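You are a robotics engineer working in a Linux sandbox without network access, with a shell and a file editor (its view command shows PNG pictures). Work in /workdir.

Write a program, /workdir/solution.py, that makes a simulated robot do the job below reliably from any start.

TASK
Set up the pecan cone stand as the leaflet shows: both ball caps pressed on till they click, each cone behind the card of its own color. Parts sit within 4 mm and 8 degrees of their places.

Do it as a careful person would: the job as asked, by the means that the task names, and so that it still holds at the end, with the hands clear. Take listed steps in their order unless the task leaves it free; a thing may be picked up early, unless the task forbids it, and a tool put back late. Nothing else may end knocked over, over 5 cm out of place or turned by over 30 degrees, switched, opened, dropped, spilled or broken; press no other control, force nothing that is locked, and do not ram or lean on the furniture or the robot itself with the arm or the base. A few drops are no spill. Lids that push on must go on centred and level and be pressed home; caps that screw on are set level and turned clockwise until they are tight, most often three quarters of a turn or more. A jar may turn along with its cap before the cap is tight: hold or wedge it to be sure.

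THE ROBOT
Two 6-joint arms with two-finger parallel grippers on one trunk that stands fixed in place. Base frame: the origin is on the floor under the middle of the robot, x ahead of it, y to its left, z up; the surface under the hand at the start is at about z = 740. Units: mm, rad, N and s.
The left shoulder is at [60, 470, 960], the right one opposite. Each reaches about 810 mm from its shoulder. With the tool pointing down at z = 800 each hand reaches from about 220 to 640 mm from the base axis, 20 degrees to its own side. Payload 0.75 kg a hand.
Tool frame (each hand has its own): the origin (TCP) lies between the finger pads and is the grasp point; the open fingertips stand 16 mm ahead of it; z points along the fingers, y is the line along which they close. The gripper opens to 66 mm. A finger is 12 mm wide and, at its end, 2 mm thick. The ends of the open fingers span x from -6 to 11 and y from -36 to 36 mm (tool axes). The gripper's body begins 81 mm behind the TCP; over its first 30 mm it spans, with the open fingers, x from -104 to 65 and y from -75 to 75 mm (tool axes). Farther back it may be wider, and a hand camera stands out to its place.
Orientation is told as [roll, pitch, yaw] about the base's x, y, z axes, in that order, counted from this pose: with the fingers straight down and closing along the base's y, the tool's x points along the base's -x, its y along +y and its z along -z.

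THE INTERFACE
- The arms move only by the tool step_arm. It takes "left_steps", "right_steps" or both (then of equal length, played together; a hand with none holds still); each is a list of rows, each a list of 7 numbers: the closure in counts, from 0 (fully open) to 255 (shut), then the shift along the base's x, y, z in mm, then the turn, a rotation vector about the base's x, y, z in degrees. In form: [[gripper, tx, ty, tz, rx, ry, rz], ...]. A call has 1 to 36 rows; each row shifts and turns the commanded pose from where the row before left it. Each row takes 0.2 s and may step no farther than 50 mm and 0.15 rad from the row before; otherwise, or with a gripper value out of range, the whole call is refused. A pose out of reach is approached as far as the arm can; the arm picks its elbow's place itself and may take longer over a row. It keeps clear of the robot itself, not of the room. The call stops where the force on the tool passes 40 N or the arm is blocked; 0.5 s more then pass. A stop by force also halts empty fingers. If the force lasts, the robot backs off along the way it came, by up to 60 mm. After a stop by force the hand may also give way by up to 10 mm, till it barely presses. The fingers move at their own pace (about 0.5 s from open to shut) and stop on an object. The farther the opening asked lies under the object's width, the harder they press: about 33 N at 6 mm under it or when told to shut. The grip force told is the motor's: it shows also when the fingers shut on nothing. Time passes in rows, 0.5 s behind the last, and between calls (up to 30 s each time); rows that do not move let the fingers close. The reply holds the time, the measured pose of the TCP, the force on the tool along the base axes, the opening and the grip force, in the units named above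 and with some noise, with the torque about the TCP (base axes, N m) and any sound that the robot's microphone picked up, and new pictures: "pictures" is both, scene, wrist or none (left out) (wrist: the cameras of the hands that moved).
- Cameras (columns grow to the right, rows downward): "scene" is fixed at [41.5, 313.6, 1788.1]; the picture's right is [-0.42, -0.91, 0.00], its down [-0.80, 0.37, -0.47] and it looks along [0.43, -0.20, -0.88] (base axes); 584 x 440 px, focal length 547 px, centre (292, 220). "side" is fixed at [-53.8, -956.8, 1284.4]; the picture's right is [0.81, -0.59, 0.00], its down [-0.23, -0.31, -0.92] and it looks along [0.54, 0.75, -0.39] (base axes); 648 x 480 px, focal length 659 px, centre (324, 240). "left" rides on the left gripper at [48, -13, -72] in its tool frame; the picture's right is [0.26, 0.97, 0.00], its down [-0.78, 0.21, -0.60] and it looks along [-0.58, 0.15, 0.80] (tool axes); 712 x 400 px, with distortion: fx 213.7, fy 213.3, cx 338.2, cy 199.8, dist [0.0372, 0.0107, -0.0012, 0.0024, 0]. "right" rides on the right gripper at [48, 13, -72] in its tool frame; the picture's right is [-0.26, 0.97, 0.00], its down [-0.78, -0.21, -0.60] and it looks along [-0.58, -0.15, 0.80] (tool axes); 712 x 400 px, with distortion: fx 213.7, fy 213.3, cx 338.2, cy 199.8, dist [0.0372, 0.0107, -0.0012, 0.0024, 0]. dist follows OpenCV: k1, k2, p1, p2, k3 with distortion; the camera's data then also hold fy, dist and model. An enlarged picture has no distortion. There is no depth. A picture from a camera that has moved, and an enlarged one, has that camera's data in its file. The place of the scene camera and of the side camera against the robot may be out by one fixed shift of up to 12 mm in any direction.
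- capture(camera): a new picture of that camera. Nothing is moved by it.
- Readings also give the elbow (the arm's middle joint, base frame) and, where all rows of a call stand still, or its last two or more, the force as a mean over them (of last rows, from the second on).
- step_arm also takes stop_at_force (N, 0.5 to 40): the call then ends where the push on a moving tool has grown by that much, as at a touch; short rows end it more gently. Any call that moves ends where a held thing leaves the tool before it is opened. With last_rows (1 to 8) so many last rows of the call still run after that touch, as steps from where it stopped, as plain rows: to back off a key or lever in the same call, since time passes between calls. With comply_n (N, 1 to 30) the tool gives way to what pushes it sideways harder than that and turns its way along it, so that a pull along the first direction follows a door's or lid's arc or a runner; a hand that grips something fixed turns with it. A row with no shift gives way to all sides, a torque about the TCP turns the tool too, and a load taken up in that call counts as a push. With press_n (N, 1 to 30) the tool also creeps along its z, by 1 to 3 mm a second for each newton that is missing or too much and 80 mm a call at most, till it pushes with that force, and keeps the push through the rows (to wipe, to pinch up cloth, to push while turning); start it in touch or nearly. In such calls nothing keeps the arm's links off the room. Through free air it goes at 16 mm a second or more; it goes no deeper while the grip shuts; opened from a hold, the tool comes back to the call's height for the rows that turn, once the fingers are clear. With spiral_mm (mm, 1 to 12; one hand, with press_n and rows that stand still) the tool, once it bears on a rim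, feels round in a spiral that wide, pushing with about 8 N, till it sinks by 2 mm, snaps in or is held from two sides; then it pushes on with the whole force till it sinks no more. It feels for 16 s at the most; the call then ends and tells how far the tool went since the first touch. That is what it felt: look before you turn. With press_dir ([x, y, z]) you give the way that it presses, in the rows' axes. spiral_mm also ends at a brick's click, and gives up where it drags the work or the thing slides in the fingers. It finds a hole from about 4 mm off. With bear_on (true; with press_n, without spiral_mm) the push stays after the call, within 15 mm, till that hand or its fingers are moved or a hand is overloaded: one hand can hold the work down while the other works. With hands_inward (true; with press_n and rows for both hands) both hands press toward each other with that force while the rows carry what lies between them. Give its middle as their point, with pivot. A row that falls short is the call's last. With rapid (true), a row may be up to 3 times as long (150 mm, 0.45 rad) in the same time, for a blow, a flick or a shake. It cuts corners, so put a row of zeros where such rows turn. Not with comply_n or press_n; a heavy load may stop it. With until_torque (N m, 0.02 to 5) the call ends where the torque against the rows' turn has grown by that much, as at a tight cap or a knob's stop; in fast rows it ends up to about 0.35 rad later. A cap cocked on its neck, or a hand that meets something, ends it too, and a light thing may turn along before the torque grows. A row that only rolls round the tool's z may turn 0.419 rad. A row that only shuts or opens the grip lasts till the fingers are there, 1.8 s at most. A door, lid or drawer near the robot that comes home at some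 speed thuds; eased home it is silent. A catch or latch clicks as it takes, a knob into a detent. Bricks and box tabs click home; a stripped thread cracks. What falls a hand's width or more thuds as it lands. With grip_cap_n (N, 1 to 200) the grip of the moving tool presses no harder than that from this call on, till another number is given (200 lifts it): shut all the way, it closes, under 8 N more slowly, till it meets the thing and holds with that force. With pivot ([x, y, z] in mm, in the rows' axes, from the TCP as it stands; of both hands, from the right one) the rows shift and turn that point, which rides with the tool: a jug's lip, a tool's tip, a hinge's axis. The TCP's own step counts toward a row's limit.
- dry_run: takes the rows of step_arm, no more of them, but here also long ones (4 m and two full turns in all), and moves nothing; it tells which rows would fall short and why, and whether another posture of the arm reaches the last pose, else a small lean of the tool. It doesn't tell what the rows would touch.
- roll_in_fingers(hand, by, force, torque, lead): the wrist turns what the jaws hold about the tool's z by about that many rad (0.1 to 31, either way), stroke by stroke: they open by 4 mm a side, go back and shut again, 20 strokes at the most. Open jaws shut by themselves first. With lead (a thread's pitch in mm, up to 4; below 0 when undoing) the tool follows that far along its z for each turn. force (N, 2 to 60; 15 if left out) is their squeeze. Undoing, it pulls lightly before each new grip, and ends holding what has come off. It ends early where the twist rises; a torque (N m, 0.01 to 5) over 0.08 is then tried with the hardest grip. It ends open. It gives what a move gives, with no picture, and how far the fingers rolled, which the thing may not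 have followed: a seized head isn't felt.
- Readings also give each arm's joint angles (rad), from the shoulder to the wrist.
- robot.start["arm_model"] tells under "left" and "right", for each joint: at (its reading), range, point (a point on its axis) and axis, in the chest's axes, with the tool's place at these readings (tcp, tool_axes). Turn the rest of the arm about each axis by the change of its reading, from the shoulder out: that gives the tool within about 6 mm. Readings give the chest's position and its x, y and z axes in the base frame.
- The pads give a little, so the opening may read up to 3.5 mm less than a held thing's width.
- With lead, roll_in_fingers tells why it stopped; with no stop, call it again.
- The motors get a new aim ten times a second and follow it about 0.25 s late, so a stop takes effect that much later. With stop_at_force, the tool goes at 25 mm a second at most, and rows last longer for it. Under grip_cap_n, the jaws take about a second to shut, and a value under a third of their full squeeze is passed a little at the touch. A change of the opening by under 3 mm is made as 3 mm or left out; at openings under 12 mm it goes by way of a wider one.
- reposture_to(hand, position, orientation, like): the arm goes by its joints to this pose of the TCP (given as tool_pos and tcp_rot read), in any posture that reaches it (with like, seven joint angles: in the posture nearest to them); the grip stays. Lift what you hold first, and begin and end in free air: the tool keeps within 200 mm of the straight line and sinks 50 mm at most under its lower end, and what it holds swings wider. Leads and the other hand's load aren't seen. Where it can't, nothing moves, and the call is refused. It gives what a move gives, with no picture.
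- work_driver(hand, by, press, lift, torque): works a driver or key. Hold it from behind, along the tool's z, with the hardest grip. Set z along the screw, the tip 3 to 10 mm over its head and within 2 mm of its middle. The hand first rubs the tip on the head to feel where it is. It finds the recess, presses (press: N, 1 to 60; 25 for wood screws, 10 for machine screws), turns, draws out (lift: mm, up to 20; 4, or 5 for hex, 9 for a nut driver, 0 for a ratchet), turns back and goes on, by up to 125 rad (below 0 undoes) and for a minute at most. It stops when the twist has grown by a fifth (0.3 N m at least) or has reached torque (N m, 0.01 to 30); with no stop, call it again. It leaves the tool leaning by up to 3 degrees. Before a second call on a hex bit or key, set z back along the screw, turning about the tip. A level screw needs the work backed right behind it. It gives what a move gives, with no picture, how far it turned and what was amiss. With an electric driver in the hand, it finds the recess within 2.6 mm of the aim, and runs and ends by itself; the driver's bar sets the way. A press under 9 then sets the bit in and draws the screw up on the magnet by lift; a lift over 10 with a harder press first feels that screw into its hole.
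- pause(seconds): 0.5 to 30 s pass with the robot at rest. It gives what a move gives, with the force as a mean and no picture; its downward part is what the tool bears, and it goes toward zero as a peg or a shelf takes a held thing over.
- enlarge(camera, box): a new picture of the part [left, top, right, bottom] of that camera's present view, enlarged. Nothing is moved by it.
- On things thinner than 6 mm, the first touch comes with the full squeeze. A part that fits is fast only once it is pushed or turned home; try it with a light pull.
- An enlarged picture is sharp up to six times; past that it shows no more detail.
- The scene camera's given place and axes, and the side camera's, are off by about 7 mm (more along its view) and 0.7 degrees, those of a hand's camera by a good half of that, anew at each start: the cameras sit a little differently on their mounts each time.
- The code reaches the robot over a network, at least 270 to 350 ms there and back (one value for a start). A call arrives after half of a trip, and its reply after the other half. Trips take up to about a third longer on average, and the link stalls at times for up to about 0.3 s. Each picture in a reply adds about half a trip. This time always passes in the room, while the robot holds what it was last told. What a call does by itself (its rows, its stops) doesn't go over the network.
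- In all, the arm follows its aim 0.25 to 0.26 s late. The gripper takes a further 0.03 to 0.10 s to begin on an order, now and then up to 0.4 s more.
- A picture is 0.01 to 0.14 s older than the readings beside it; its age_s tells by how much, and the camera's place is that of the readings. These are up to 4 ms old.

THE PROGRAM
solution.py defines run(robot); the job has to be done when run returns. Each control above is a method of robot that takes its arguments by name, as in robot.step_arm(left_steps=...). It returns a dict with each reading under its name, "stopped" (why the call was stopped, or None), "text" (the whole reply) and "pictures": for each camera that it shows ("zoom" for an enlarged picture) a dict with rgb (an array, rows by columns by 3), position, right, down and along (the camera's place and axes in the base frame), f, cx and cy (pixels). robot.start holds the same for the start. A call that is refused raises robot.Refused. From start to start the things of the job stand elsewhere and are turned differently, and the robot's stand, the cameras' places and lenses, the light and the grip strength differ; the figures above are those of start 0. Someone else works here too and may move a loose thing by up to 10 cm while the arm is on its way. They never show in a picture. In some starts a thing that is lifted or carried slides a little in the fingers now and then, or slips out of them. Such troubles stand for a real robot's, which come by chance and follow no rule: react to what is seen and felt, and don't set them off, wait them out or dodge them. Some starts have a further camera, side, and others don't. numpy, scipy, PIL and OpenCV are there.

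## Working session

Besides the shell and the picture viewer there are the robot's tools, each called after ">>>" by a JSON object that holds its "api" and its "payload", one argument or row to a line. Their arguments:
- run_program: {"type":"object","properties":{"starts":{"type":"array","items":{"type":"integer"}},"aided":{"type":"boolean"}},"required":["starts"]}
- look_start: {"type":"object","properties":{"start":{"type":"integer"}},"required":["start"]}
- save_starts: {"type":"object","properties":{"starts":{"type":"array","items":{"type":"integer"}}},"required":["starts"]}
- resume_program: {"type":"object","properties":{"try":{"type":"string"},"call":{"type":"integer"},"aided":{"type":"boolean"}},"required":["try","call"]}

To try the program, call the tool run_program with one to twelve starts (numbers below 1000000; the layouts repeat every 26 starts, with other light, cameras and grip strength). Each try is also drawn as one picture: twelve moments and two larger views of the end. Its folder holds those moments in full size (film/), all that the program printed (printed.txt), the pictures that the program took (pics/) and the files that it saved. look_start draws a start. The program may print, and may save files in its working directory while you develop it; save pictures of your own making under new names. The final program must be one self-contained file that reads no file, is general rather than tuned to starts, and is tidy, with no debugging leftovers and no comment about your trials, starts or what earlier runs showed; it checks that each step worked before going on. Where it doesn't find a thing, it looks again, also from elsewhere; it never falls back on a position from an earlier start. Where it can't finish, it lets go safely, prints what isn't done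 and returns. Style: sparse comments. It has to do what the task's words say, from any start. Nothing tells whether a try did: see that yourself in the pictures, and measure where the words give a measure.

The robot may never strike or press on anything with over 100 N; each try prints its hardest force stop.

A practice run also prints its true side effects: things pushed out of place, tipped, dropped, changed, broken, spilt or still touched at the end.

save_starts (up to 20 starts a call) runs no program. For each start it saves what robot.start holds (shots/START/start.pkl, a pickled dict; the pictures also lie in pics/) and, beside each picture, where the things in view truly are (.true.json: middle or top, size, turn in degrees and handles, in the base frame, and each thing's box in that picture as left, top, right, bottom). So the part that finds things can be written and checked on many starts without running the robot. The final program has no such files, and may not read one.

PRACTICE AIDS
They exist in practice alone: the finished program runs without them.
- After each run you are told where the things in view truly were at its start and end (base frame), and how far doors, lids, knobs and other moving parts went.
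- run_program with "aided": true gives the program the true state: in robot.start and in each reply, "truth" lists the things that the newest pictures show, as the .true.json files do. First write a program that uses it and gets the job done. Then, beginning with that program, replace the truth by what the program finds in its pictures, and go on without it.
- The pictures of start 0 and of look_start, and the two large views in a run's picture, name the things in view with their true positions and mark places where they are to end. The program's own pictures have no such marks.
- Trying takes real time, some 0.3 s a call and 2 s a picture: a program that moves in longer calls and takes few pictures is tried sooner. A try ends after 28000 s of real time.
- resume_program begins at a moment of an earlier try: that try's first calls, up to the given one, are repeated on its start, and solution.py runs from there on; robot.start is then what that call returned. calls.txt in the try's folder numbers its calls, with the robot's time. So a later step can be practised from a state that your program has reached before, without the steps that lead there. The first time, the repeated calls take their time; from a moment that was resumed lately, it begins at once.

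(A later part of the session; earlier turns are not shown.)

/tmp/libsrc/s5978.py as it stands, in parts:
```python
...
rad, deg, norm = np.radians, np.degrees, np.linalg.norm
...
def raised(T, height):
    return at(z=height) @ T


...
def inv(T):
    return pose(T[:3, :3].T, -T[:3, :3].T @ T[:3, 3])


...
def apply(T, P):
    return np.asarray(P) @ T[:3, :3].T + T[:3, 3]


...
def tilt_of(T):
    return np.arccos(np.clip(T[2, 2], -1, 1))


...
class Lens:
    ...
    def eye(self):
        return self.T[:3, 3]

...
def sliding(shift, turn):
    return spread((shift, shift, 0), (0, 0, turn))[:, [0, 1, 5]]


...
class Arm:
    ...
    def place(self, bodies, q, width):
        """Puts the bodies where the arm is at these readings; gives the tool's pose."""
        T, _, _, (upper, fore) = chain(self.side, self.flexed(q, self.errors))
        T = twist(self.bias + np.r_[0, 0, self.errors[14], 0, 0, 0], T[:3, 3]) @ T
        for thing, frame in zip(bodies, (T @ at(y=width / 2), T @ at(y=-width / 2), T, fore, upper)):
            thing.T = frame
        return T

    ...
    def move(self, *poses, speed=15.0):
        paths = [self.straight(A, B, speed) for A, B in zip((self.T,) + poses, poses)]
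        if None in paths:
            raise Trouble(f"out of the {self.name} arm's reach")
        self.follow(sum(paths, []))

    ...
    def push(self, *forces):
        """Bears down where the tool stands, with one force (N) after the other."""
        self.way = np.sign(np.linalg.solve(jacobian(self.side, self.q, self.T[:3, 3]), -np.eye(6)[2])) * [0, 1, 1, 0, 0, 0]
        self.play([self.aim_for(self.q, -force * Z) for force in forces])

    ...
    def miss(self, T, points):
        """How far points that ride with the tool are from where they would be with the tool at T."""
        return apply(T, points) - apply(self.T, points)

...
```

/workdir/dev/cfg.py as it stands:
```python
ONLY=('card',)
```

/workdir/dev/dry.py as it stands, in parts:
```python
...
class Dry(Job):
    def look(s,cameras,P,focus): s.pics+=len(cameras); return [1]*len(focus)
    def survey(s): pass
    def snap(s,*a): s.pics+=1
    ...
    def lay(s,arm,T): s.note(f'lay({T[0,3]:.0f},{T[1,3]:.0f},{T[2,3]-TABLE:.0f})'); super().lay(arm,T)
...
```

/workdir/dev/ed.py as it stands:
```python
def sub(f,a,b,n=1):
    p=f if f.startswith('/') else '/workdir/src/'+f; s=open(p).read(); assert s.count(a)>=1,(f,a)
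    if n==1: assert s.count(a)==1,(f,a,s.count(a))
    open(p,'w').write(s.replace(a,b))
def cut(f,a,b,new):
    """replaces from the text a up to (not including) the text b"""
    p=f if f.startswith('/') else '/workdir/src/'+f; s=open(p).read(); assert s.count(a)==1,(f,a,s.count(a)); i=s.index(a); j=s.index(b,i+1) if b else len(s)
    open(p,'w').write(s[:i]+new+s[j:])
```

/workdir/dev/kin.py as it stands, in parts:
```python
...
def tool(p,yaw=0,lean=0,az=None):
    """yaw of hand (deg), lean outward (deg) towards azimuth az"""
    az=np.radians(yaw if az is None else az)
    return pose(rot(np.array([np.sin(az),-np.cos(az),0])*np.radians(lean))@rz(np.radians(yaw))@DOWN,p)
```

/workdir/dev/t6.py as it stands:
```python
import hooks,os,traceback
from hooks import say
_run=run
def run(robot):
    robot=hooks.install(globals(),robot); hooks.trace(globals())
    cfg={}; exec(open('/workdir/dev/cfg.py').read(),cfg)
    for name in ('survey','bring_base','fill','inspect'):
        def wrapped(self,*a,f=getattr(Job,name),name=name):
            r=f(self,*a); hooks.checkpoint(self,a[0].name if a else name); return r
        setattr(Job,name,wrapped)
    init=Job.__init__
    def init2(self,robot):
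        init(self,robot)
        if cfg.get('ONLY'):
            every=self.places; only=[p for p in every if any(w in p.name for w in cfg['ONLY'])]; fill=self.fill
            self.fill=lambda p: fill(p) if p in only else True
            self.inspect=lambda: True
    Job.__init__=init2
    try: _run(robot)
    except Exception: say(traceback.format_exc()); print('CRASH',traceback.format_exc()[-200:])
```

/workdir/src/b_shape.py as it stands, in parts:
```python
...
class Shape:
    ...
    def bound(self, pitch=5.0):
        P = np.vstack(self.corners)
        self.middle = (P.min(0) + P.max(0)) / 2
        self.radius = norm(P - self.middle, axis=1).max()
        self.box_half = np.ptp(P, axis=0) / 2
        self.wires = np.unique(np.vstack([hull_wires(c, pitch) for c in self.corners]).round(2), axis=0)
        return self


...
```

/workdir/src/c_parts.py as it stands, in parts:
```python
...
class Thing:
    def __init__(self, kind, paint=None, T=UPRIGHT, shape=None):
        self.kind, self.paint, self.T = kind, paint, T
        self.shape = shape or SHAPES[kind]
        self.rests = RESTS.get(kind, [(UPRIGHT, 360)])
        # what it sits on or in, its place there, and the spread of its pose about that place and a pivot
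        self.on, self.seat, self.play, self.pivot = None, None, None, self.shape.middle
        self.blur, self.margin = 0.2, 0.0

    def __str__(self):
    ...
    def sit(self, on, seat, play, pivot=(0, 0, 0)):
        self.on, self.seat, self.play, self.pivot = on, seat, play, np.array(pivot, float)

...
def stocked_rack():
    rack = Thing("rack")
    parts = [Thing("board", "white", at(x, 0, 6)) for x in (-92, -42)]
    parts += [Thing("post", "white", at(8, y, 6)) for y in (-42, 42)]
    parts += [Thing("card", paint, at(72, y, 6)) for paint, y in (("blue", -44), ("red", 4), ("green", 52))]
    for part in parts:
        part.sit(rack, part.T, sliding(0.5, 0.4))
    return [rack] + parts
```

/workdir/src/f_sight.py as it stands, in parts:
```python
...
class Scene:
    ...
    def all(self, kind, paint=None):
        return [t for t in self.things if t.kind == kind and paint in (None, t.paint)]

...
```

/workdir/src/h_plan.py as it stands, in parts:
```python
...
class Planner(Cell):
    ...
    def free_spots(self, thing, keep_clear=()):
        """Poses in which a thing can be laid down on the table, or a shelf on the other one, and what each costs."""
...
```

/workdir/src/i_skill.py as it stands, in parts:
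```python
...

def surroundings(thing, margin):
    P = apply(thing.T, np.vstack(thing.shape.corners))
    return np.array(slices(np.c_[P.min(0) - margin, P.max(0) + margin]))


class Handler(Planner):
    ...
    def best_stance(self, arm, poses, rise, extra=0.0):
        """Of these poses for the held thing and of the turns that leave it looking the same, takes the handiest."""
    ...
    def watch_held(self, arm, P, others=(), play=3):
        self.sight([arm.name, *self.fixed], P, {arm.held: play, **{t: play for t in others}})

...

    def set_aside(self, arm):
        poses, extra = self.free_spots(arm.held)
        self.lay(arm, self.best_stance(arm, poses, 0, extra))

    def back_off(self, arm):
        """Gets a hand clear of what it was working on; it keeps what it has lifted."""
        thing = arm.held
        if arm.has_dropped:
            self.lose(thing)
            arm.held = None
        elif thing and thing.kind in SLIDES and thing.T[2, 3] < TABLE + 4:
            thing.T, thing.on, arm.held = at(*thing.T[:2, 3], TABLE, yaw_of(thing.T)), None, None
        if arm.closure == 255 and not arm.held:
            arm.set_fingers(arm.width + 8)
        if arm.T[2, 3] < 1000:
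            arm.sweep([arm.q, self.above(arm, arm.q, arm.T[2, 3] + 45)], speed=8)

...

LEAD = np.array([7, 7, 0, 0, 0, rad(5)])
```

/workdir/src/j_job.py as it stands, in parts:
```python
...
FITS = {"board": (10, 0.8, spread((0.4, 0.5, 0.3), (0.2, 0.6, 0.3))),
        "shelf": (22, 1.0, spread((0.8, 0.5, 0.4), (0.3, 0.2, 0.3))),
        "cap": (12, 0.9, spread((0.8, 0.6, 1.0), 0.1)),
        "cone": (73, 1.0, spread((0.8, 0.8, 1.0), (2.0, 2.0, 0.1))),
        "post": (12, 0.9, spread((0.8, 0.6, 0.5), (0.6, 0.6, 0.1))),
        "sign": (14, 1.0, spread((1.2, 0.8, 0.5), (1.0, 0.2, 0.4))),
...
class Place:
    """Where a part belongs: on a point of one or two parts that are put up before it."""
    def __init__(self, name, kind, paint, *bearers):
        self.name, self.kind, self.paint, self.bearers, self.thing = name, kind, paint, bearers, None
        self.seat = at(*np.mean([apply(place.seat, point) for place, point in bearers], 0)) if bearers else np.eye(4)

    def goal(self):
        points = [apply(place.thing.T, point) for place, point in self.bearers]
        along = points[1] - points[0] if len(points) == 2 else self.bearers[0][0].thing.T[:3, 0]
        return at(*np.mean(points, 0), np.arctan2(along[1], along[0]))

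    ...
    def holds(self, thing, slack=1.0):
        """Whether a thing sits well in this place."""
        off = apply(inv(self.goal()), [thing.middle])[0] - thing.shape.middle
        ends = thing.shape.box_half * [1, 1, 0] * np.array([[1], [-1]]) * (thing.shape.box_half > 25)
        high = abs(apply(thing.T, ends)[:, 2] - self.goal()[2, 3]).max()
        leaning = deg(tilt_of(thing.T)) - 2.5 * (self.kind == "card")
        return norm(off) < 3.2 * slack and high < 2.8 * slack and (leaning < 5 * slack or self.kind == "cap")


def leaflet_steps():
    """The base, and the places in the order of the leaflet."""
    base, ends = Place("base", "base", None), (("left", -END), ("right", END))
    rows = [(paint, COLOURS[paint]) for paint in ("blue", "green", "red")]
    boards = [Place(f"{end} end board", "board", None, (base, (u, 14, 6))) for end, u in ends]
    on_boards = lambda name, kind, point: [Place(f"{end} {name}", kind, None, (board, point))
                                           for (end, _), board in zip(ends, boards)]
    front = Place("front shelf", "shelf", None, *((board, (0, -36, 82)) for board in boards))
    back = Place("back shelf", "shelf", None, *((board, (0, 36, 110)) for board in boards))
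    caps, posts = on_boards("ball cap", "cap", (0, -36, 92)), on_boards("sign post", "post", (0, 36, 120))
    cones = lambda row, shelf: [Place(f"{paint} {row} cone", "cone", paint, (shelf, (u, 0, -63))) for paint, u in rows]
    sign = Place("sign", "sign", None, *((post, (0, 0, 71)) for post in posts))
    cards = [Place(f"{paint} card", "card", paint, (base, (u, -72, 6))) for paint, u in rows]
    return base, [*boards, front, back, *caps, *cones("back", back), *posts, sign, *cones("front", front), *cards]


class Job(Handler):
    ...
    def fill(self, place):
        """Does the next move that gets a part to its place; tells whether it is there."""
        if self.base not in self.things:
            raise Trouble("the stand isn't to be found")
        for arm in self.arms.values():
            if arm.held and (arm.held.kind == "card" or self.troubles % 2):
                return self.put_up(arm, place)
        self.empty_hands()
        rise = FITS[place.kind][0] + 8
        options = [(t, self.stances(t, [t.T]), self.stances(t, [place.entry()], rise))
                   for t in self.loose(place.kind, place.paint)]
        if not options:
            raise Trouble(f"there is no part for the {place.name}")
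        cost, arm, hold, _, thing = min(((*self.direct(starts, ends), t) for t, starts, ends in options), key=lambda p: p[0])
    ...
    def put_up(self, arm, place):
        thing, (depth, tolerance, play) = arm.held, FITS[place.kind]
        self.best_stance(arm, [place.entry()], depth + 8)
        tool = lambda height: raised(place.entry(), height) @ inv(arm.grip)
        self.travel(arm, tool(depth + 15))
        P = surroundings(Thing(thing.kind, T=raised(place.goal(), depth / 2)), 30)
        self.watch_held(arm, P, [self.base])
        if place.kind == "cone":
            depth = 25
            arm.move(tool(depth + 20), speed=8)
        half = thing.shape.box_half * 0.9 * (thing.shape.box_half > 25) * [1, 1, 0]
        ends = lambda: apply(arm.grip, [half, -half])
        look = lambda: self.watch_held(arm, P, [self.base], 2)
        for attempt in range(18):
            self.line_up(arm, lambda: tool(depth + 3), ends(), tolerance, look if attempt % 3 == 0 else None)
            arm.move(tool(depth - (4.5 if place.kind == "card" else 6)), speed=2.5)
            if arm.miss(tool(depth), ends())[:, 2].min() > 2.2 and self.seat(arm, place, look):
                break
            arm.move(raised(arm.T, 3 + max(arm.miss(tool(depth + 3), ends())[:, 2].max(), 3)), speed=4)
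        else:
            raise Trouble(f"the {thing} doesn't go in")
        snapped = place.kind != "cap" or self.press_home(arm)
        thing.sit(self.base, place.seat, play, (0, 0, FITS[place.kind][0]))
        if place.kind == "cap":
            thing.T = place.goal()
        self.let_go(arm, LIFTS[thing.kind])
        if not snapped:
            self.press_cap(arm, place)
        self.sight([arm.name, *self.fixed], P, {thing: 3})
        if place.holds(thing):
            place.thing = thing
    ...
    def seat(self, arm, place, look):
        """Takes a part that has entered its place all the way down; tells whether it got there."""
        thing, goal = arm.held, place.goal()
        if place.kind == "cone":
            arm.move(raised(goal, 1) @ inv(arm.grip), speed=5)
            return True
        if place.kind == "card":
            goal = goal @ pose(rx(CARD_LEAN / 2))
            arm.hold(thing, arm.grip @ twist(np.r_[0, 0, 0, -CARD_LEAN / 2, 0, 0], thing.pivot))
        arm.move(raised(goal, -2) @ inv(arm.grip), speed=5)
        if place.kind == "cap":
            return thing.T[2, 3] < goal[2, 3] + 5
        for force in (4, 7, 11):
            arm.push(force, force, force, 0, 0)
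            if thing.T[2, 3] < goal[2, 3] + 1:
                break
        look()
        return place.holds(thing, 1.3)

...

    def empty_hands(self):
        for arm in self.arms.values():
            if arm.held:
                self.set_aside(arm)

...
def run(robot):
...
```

View /tmp/m.png

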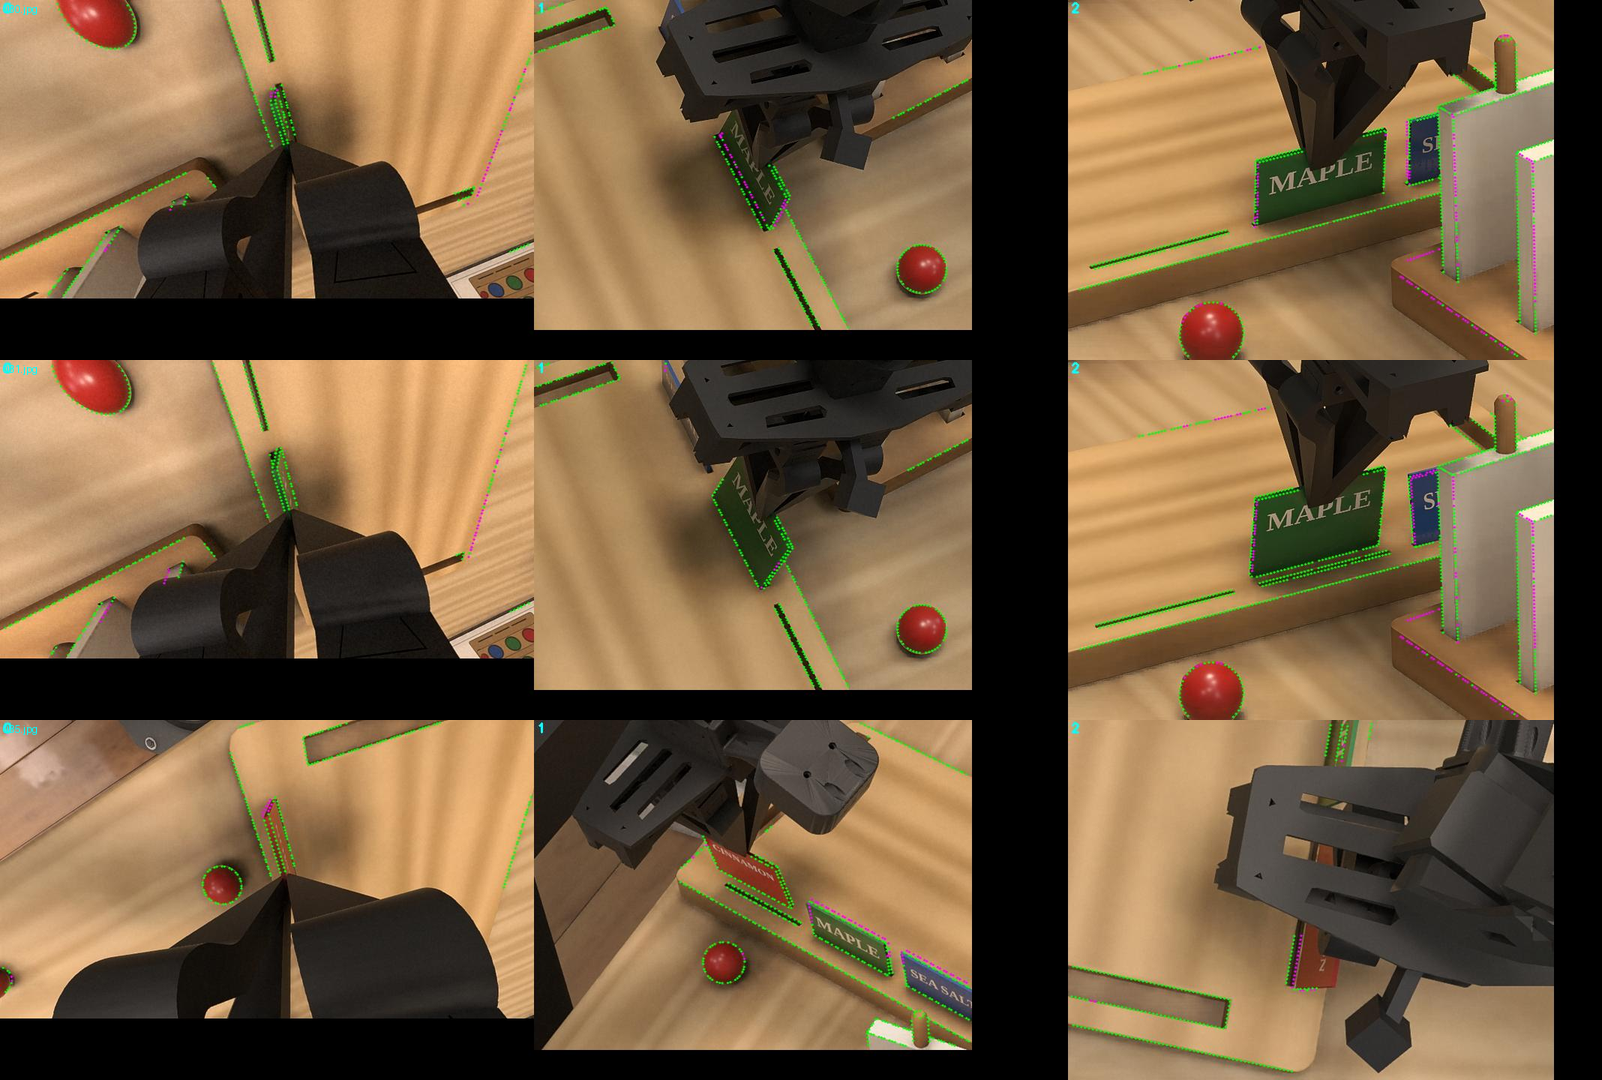

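```bash
cd /workdir && cat > /tmp/e3.py <<'EOF'
import sys; sys.path.insert(0,'/workdir/dev')
from ed import *
cut('j_job.py','''        off = apply(inv(self.goal()), [thing.middle])[0] - thing.shape.middle''','''

def leaflet_steps''','''        point, lean = (np.array([0, 0, 5.0]), 9) if self.kind == "card" else (thing.shape.middle, 5)
        off = norm(apply(thing.T, point) - apply(self.goal(), point))
        high = abs(apply(thing.T, thing.shape.ends)[:, 2] - self.goal()[2, 3]).max()
        return off < 3.2 * slack and high < 2.8 * slack and (deg(tilt_of(thing.T)) < lean * slack or self.kind == "cap")
''')
sub('b_shape.py','''        self.box_half = np.ptp(P, axis=0) / 2
''','''        self.box_half = np.ptp(P, axis=0) / 2
        self.ends = np.outer([0.9, -0.9], self.box_half * (self.box_half > 25) * [1, 1, 0])
''')
sub('j_job.py','''        half = thing.shape.box_half * 0.9 * (thing.shape.box_half > 25) * [1, 1, 0]
        ends = lambda: apply(arm.grip, [half, -half])
        look = lambda: self.watch_held(arm, P, [self.base], 2)
''','''        ends = lambda: apply(arm.grip, thing.shape.ends)
        under = lambda height: arm.miss(tool(height), ends())[:, 2]
        look = lambda: self.watch_held(arm, P, [ground], 2)
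''')
sub('j_job.py','''            if arm.miss(tool(depth), ends())[:, 2].min() > 2.2 and self.seat(arm, place, look):
                break
            arm.move(raised(arm.T, 3 + max(arm.miss(tool(depth + 3), ends())[:, 2].max(), 3)), speed=4)
''','''            if under(depth).min() > 2.2 and self.seat(arm, place, look):
                break
            for _ in range(3):
                arm.move(raised(arm.T, 3 + max(under(depth + 3).max(), 3)), speed=4)
                if under(depth + 3).max() < 0:
                    break
''')
sub('j_job.py','''        thing, (depth, tolerance, play) = arm.held, FITS[place.kind]
''','''        thing, ground, (depth, tolerance, play) = arm.held, place.ground.thing, FITS[place.kind]
''')
sub('j_job.py','''        self.watch_held(arm, P, [self.base])
''','''        self.watch_held(arm, P, [ground])
''')
sub('j_job.py','thing.sit(self.base, place.seat, play,','thing.sit(ground, place.seat, play,')
sub('j_job.py','''if bearers else np.eye(4)
''','''if bearers else np.eye(4)
        self.ground = bearers[0][0].ground if bearers else self
''')
sub('j_job.py','''        for force in (4, 7, 11):
            arm.push(force, force, force, 0, 0)
            if thing.T[2, 3] < goal[2, 3] + 1:
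''','''        for force in (3,) if place.kind == "card" else (4, 7, 11):
            arm.push(force, force, force, 0, 0)
            if thing.T[2, 3] < goal[2, 3] + 1:
''')
sub('j_job.py','''            if arm.held and (arm.held.kind == "card" or self.troubles % 2):''','''            if arm.held and self.troubles % 2:''')
sub('j_job.py','''    def empty_hands(self):
''','''    def set_aside(self, arm):
        """Lays the held thing on the table; what doesn't stand by itself goes back into the rack."""
        thing, rack = arm.held, Place("rack", "rack", None)
        if thing.kind in ("board", "card") and self.all("rack"):
            rack.thing = self.all("rack")[0]
            self.put_up(arm, Place("rack", thing.kind, thing.paint, (rack, thing.home)))
        else:
            poses, extra = self.free_spots(thing)
            self.lay(arm, self.best_stance(arm, poses, 0, extra))

    def empty_hands(self):
''')
cut('i_skill.py','    def set_aside(self, arm):','    def back_off','')
sub('c_parts.py','''        part.sit(rack, part.T, sliding(0.5, 0.4))
''','''        part.sit(rack, part.T, sliding(0.5, 0.4))
        part.home = part.T[:3, 3]
''')
sub('c_parts.py','''        self.blur, self.margin = 0.2, 0.0
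''','''        self.blur, self.margin, self.home = 0.2, 0.0, None
''')
sub('i_skill.py','''

LEAD = np.array([7, 7, 0, 0, 0, rad(5)])
''','')
sub('i_skill.py','''def surroundings(thing, margin):''','''# how far the hand may run ahead of a thing that it slides
LEAD = np.array([7, 7, 0, 0, 0, rad(5)])


def surroundings(thing, margin):''')
EOF
python3 /tmp/e3.py; echo "ONLY=()" > dev/cfg.py; python3 dev/mk.py dev/t6.py; export OMP_NUM_THREADS=1; sed -i 's/    def survey(s): pass/    def survey(s): return True\n    def inspect(s): return super().inspect() or True/' dev/dry.py; sed -i 's/    def inspect(s): return super().inspect() or True/    def inspect(s): return True/' dev/dry.py; timeout 400 python3 dev/dry.py 4 2>&1 | cut -c1-1200
```

```text
2300 lines
4 ok 127s calls 394 rows 4070 pics 321
   L:shelf10 lay(321,330,0) L:shelf10 lay(310,330,10) L:base30 slid(438,75,2) L:base0 slid(423,60,-8) R:board20 >20 R:board50 >50 L:shelf10 >10 L:shelf10 >10 R:cap10 >10 R:cap40 >40 L:cone19 >60 L:cone19 >60 L:cone19 >60 R:post30 >30 R:post60 >60 swing R:sign45 R:sign30 slid(616,-344,43) R:sign30 hand >30 L:cone11 lay(559,302,1) L:cone39 >40 L:cone11 lay(543,460,1) L:cone49 >30 L:cone11 lay(561,416,1) L:cone59 >20 R:card10 >15 R:card10 >15 R:card20 >23
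```

>>> {"api": "run_program", "payload": {
  "starts": [0,27,30,37]
}}

```text
start 0: the program ran to its end; ended at 1841 s after 679 calls; force stops 0; side effects: none; picture: runs/030_start0/film.png
truly, at the start (base frame, mm): stand base middle [592.0, 70.0, 748.0], turned -85.0 degrees; end board middle [510.0, -123.0, 812.0], turned -86.0 degrees; cone shelf middle [355.0, 70.0, 745.0], turned -90.0 degrees; sign post middle [558.0, -220.0, 788.0], turned -86.0 degrees; end board middle [513.0, -173.0, 812.0], turned -86.0 degrees; cone shelf middle [441.0, 55.0, 745.0], turned -92.0 degrees; sign post middle [474.0, -225.0, 788.0], turned -86.0 degrees; sign board middle [516.0, -409.0, 762.0], turned -164.0 degrees; red pecan cone middle [455.0, 255.0, 753.0], turned -90.0 degrees; red pecan cone middle [615.0, 331.0, 753.0], turned -90.0 degrees; red flavor card middle [524.0, -286.0, 766.0], turned -86.0 degrees; green pecan cone middle [455.0, 331.0, 753.0], turned -90.0 degrees; green pecan cone middle [615.0, 407.0, 753.0], turned -90.0 degrees; green flavor card middle [572.0, -283.0, 766.0], turned -86.0 degrees; blue pecan cone middle [455.0, 407.0, 753.0], turned -90.0 degrees; blue pecan cone middle [615.0, 255.0, 753.0], turned -90.0 degrees
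truly, at the end (base frame, mm): stand base middle [486.0, 23.0, 748.0], turned 9.0 degrees; end board middle [602.0, 56.0, 812.0], turned 9.0 degrees; cone shelf middle [437.0, -485.0, 808.0], turned 177.0 degrees; sign post middle [557.0, -220.0, 788.0], turned -86.0 degrees; end board middle [576.0, -479.0, 804.0], turned 130.0 degrees; cone shelf middle [490.0, -438.0, 803.0], turned 173.0 degrees; sign post middle [478.0, -230.0, 789.0], turned -84.0 degrees; sign board middle [522.0, -411.0, 762.0], turned -162.0 degrees; red pecan cone middle [455.0, 255.0, 753.0], turned -90.0 degrees; red pecan cone middle [615.0, 331.0, 753.0], turned -90.0 degrees; red flavor card middle [524.0, -287.0, 766.0], turned -86.0 degrees; green pecan cone middle [455.0, 331.0, 753.0], turned -90.0 degrees; green pecan cone middle [615.0, 407.0, 753.0], turned -90.0 degrees; green flavor card middle [572.0, -283.0, 766.0], turned -86.0 degrees; blue pecan cone middle [455.0, 407.0, 753.0], turned -90.0 degrees; blue pecan cone middle [615.0, 255.0, 753.0], turned -90.0 degrees
the left ball cap doesn't click; looking again
the base isn't to be seen where it should be; looking again
the stand isn't to be found; looking again
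the stand isn't to be found; looking again
the stand isn't to be found; looking again
the stand isn't to be found; looking again
the stand isn't to be found; looking again
the stand isn't to be found; looking again
the stand isn't to be found; looking again
the stand isn't to be found; looking again
giving up: the stand isn't to be found
not done: right ball cap, blue back cone, green back cone, red back cone, left sign post, right sign post, sign, blue front cone, green front cone, red front cone, blue card, green card, red card

start 27: the program ran to its end; ended at 2711 s after 1172 calls; force stops 0; side effects: none; picture: runs/030_start27/film.png
truly, at the start (base frame, mm): stand base middle [558.0, 71.0, 748.0], turned -90.0 degrees; end board middle [506.0, -129.0, 812.0], turned -90.0 degrees; cone shelf middle [290.0, 131.0, 745.0], turned -91.0 degrees; sign post middle [548.0, -229.0, 788.0], turned -90.0 degrees; end board middle [506.0, -179.0, 812.0], turned -90.0 degrees; cone shelf middle [400.0, 61.0, 745.0], turned -88.0 degrees; sign post middle [464.0, -230.0, 788.0], turned -90.0 degrees; sign board middle [754.0, -259.0, 762.0], turned -35.0 degrees; red pecan cone middle [405.0, 255.0, 753.0], turned -90.0 degrees; red pecan cone middle [565.0, 331.0, 753.0], turned -90.0 degrees; red flavor card middle [510.0, -293.0, 766.0], turned -90.0 degrees; green pecan cone middle [405.0, 331.0, 753.0], turned -90.0 degrees; green pecan cone middle [565.0, 407.0, 753.0], turned -90.0 degrees; green flavor card middle [558.0, -293.0, 766.0], turned -90.0 degrees; blue pecan cone middle [405.0, 407.0, 753.0], turned -90.0 degrees; blue pecan cone middle [565.0, 255.0, 753.0], turned -90.0 degrees
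truly, at the end (base frame, mm): stand base middle [393.0, 38.0, 748.0], turned -12.0 degrees; end board middle [506.0, 28.0, 812.0], turned -12.0 degrees; cone shelf middle [404.0, 87.0, 861.0], turned 168.0 degrees; sign post middle [514.0, 63.0, 908.0], turned -132.0 degrees; end board middle [287.0, 75.0, 812.0], turned -12.0 degrees; cone shelf middle [388.0, 17.0, 833.0], turned -12.0 degrees; sign post middle [295.0, 110.0, 908.0], turned -146.0 degrees; sign board middle [405.0, 86.0, 959.0], turned 168.0 degrees; red pecan cone middle [338.0, 101.0, 853.0], turned -57.0 degrees; red pecan cone middle [322.0, 31.0, 826.0], turned -81.0 degrees; red flavor card middle [312.0, -20.0, 766.0], turned -12.0 degrees; green pecan cone middle [404.0, 87.0, 853.0], turned -79.0 degrees; green pecan cone middle [386.0, 16.0, 826.0], turned -79.0 degrees; green flavor card middle [379.0, -32.0, 766.0], turned -12.0 degrees; blue pecan cone middle [471.0, 73.0, 853.0], turned -169.0 degrees; blue pecan cone middle [455.0, 2.0, 826.0], turned -77.0 degrees
the sign isn't where it was; looking again
out of the right arm's reach; looking again
the blue card is out of place
there is no part for the blue card; looking again
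there is no part for the blue card; looking again
there is no part for the blue card; looking again
there is no part for the blue card; looking again
there is no part for the blue card; looking again
there is no part for the blue card; looking again
there is no part for the blue card; looking again
there is no part for the blue card; looking again
there is no part for the blue card; looking again
giving up: there is no part for the blue card
not done: blue card

start 30: the program ran to its end; ended at 2707 s after 1210 calls; force stops 0; side effects: cs green card is still touched; picture: runs/030_start30/film.png
truly, at the start (base frame, mm): stand base middle [618.0, 105.0, 748.0], turned 82.0 degrees; end board middle [525.0, -98.0, 812.0], turned -90.0 degrees; cone shelf middle [357.0, 64.0, 745.0], turned -91.0 degrees; sign post middle [567.0, -198.0, 788.0], turned -90.0 degrees; end board middle [525.0, -148.0, 812.0], turned -90.0 degrees; cone shelf middle [447.0, 73.0, 745.0], turned -92.0 degrees; sign post middle [483.0, -198.0, 788.0], turned -90.0 degrees; sign board middle [741.0, -195.0, 762.0], turned 68.0 degrees; red pecan cone middle [455.0, 305.0, 753.0], turned -90.0 degrees; red pecan cone middle [615.0, 381.0, 753.0], turned -90.0 degrees; red flavor card middle [529.0, -262.0, 766.0], turned -90.0 degrees; green pecan cone middle [455.0, 381.0, 753.0], turned -90.0 degrees; green pecan cone middle [615.0, 457.0, 753.0], turned -90.0 degrees; green flavor card middle [577.0, -262.0, 766.0], turned -90.0 degrees; blue pecan cone middle [455.0, 457.0, 753.0], turned -90.0 degrees; blue pecan cone middle [615.0, 305.0, 753.0], turned -90.0 degrees
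truly, at the end (base frame, mm): stand base middle [439.0, 68.0, 748.0], turned -4.0 degrees; end board middle [551.0, 75.0, 812.0], turned -4.0 degrees; cone shelf middle [442.0, 118.0, 861.0], turned -4.0 degrees; sign post middle [553.0, 111.0, 908.0], turned -19.0 degrees; end board middle [328.0, 90.0, 812.0], turned -4.0 degrees; cone shelf middle [438.0, 47.0, 833.0], turned -4.0 degrees; sign post middle [330.0, 126.0, 908.0], turned -109.0 degrees; sign board middle [441.0, 119.0, 959.0], turned 176.0 degrees; red pecan cone middle [374.0, 123.0, 853.0], turned -49.0 degrees; red pecan cone middle [370.0, 52.0, 825.0], turned -72.0 degrees; red flavor card middle [527.0, -260.0, 766.0], turned -90.0 degrees; green pecan cone middle [442.0, 118.0, 853.0], turned -72.0 degrees; green pecan cone middle [438.0, 46.0, 825.0], turned -71.0 degrees; green flavor card middle [157.0, -722.0, 1038.0], turned 110.0 degrees; blue pecan cone middle [510.0, 113.0, 853.0], turned -72.0 degrees; blue pecan cone middle [506.0, 43.0, 825.0], turned -72.0 degrees
the green card sits awkwardly in the fingers; looking again
the green card sits awkwardly in the fingers; looking again
the green card doesn't go in; looking again
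the base isn't to be seen where it should be; looking again
the green card doesn't go in; looking again
the green card sits awkwardly in the fingers; looking again
the green card sits awkwardly in the fingers; looking again
the green card sits awkwardly in the fingers; looking again
the green card sits awkwardly in the fingers; looking again
giving up: the green card sits awkwardly in the fingers
not done: green card, red card

start 37: the program ran to its end; ended at 2104 s after 929 calls; force stops 2, the hardest at 43 N; side effects: none; picture: runs/030_start37/film.png
truly, at the start (base frame, mm): stand base middle [577.0, 20.0, 748.0], turned 172.0 degrees; end board middle [475.0, -148.0, 812.0], turned -90.0 degrees; cone shelf middle [292.0, 34.0, 745.0], turned -87.0 degrees; sign post middle [517.0, -248.0, 788.0], turned -90.0 degrees; end board middle [475.0, -198.0, 812.0], turned -90.0 degrees; cone shelf middle [381.0, 56.0, 745.0], turned -85.0 degrees; sign post middle [433.0, -248.0, 788.0], turned -90.0 degrees; sign board middle [664.0, -236.0, 762.0], turned 118.0 degrees; red pecan cone middle [405.0, 255.0, 753.0], turned -90.0 degrees; red pecan cone middle [565.0, 331.0, 753.0], turned -90.0 degrees; red flavor card middle [479.0, -312.0, 766.0], turned -90.0 degrees; green pecan cone middle [405.0, 331.0, 753.0], turned -90.0 degrees; green pecan cone middle [565.0, 407.0, 753.0], turned -90.0 degrees; green flavor card middle [527.0, -312.0, 766.0], turned -90.0 degrees; blue pecan cone middle [405.0, 407.0, 753.0], turned -90.0 degrees; blue pecan cone middle [565.0, 255.0, 753.0], turned -90.0 degrees
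truly, at the end (base frame, mm): stand base middle [400.0, 23.0, 748.0], turned -18.0 degrees; end board middle [512.0, 2.0, 812.0], turned -18.0 degrees; cone shelf middle [394.0, 2.0, 833.0], turned -17.0 degrees; sign post middle [523.0, 37.0, 908.0], turned -138.0 degrees; end board middle [298.0, 69.0, 812.0], turned -17.0 degrees; cone shelf middle [416.0, 71.0, 861.0], turned -17.0 degrees; sign post middle [309.0, 104.0, 908.0], turned -151.0 degrees; sign board middle [415.0, 70.0, 959.0], turned -17.0 degrees; red pecan cone middle [352.0, 91.0, 854.0], turned -87.0 degrees; red pecan cone middle [329.0, 22.0, 826.0], turned -88.0 degrees; red flavor card middle [314.0, -28.0, 766.0], turned -18.0 degrees; green pecan cone middle [416.0, 71.0, 854.0], turned -88.0 degrees; green pecan cone middle [393.0, 2.0, 826.0], turned -81.0 degrees; green flavor card middle [379.0, -46.0, 766.0], turned -18.0 degrees; blue pecan cone middle [481.0, 50.0, 853.0], turned -175.0 degrees; blue pecan cone middle [458.0, -18.0, 826.0], turned -81.0 degrees
the green cone isn't where it was; looking again
the red cone isn't where it was; looking again
the cap isn't where it was; looking again
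the right arm was stopped; looking again
the right arm was stopped; looking again
the cap isn't to be seen where it should be; looking again
the stand is set up
```

```bash
cd /workdir; awk '/grasp right cap/{f=1} f' runs/030_start0/dev.txt | grep -v "descend\|^ " | cut -c1-230 | head -70
```

```text
[302] grasp right cap at [ 357. -100.  740.] lean 0
[303] set_fingers 36 -> 36.1
[306] look37 right0.95 cap 0.86 d[-0.9  0.4  0. ] [ 0.  0. -0.] rb[-1.   0.1  0.4]0.12 0.2s
[308] review []
[311] move miss [ 0.3  0.1 -0.1] [ 0.1 -0.1  0.1] z 763.0 F [-0.3, -1.2, 2.4]
[312] set_fingers 0 -> 22.0
[313] move miss [2.2 2.5 3.3] [ 0.7 -0.6 -0.1] z 772.4 F [3.4, 3.9, -4.8]
[314] move miss [0.8 0.1 2.4] [ 0.2 -0.3  0. ] z 795.0 F [0.6, -0.2, -5.3]
[314] put_up right left ball cap
[318] look38 right0.86,scene0.90,side0.84 cap 0.61 d[0.5 0.5 0.2] [-0.2  0.1 -0. ] | base 0.87 d[0.  0.5 0. ] [ 0.  -0.   0.1] rb[0.9 0.6 0.6]0.20 1.7s
[322] look39 right0.84,scene0.90,side0.82 cap 0.63 d[-0.4  0.1 -0.5] [ 0.  -0.1  0. ] | base 0.86 d[0. 0. 0.] [ 0. -0. -0.] rb[0.7 0.8 0.5]0.17 1.6s
[326] move miss [-1.8 -2.6 -3.4] [-0.8  0.3  0.1] z 871.0 F [4.9, 10.1, 9.4]
[327] move miss [-0.9 -3.7 -6.3] [-1.1  0.6  0.1] z 865.9 F [-0.9, -1.6, 6.9]
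[328] push (9, 9, 9) at [320.9  19.3 865.4] F [4.0, 6.1, 8.9] w 21.9 
[329] push (13, 13, 13) at [320.4  19.  863.6] F [6.0, 11.0, 14.3] w 21.9 
[330] push (16, 16, 16) at [320.8  18.6 862.7] F [4.9, 8.6, 18.7] w 21.9 
[331] push (19, 19, 19) at [319.6  18.1 859.1] F [4.7, 9.2, 19.3] w 21.7 
[332] push (0, 0) at [319.6  18.6 859.1] F [-1.5, 0.0, 4.8] w 21.9 
[333] set_fingers 36 -> 35.7
[334] move miss [-0.1 -1.1  0.6] [-0.1  0.1 -0.2] z 891.1 F [0.7, 2.0, -5.0]
[335] set_fingers 7 -> 7.6
[337] move miss [ 0.4 -0.5 -0.3] [-0.   0.1 -0. ] z 876.1 F [0.3, 2.7, 3.9]
[338] push (9, 9, 9) at [319.1  14.9 871.9] F [-0.3, 0.8, 2.7] w 7.6 
[339] push (13, 13, 13) at [315.9  11.5 857. ] F [1.9, 4.4, 3.5] w 7.0 
[340] push (0, 0) at [315.9  10.8 856.3] F [-2.9, -5.1, 1.1] w 7.8 
[341] move miss [-1.  -2.3  2.1] [-0.2  0.  -0.1] z 879.3 F [0.6, 3.4, -4.7]
[341] TROUBLE the left ball cap doesn't click
[341] recover ...
[351] review []
[351] recover lost []
[351] grasp right cap at [ 369. -263.  740.] lean 0
[352] set_fingers 36 -> 35.7
[354] look40 right0.76 cap 0.88 d[1.5 0.2 0. ] [ 0.  0. -0.] rb[ 0.   0.2 -0.1]0.05 0.1s
[356] review []
[358] move miss [ 1.9  1.  -0. ] [ 0.1 -0.3 -0. ] z 762.9 F [-2.0, -0.6, 3.8]
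[359] set_fingers 0 -> 22.4
[360] move miss [2.6 1.4 4.1] [ 0.4 -0.8 -0.1] z 771.1 F [0.4, 1.0, -5.2]
[361] move miss [2.7 1.4 3.9] [ 0.5 -0.7 -0.4] z 792.2 F [-0.4, -0.3, -5.9]
[361] put_up right left ball cap
[365] look41 right0.80,scene0.87,side0.83 cap 0.68 d[0.1 0.6 0.9] [-0.1  0.3  0.1] | base 0.83 d[-0.2 -0.1  0. ] [ 0.  -0.   0.2] rb[0.7 0.6 0.6]0.25 1.9s
[369] look42 right0.86,scene0.95,side0.81 cap 0.77 d[ 0.1 -0.2  0.1] [-0.2 -0.1  0. ] | base 0.87 d[-0.1 -0.4  0. ] [ 0. -0.  0.] rb[0.7 0.6 0.4]0.39 1.4s
[373] move miss [-1.  -0.8 -3.5] [-0.   0.  -0.2] z 869.7 F [0.8, 1.5, 6.8]
[374] move miss [-0.7 -0.3 -3.2] [ 0.  -0.1 -0.2] z 861.4 F [0.7, -0.4, 6.1]
[375] push (9, 9, 9) at [323.2  16.5 861.3] F [3.2, 6.4, 8.0] w 22.4 
[376] push (13, 13, 13) at [323.1  16.4 861.1] F [2.4, 5.4, 13.1] w 22.4 
[377] !! None ['heard: snap']
[377] push (16, 16, 16) at [322.3  16.2 859.9] F [0.8, 1.6, 17.1] w 22.4 SNAP
[378] push (0, 0) at [322.1  16.3 860. ] F [-6.6, -11.4, 1.0] w 22.4 
[379] set_fingers 36 -> 35.5
[380] move miss [-1.  -0.8  2.1] [ 0.1 -0.1 -0.1] z 892.7 F [1.8, 2.8, -4.3]
[383] look43 right0.89,scene0.91,side0.81 cap 0.86 d[0.  0.5 0.9] [-0.1  0.1 -0.3] rb[0.7 0.3 0.6]0.13 1.7s
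[383] holds True left ball cap off [0.  0.1 1.1] tilt 0.2
[383] CHECKPOINT left ball cap wall 967s
[383] grasp right cap at [324.  17. 838.] lean 40
[384] set_fingers 36 -> 35.5
[387] look44 right0.93 cap 0.91 d[-0.1  0.2 -0.6] [-0.   0.  -0.1] rb[-0.2  0.3 -0.1]0.43 0.2s
[389] review []
[392] move miss [ 0.6 -0.6 -0.7] [ 0.2 -0.3  0.1] z 855.8 F [1.0, 0.1, 3.7]
[393] set_fingers 0 -> 22.4
[394] move miss [ 0.4 -0.2  5. ] [ 0.3 -0.2  0. ] z 863.6 F [3.2, 2.8, -8.2]
[395] move miss [1.  0.9 7.2] [ 0.7 -0.6  0. ] z 881.5 F [1.0, 1.2, -8.3]
[395] put_up right right ball cap
[400] look45 right0.38,scene0.09,side0.16 cap 0.84 d[-1.5 -0.2 -2.6] [ 0.2 -0.4  0.2] | base 0.06 d[0.3 0.8 0. ] [ 0.  -0.  -0.9] rb[ 0.1  0.2 -1.1]0.30 2.1s
[400] TROUBLE the base isn't to be seen where it should be
[400] recover ...
[410] review [('base', [437.0, 34.0, 748.0], False)]
[434] recover lost ['base']
[434] TROUBLE the stand isn't to be found
[434] recover ...
[445] review []
```

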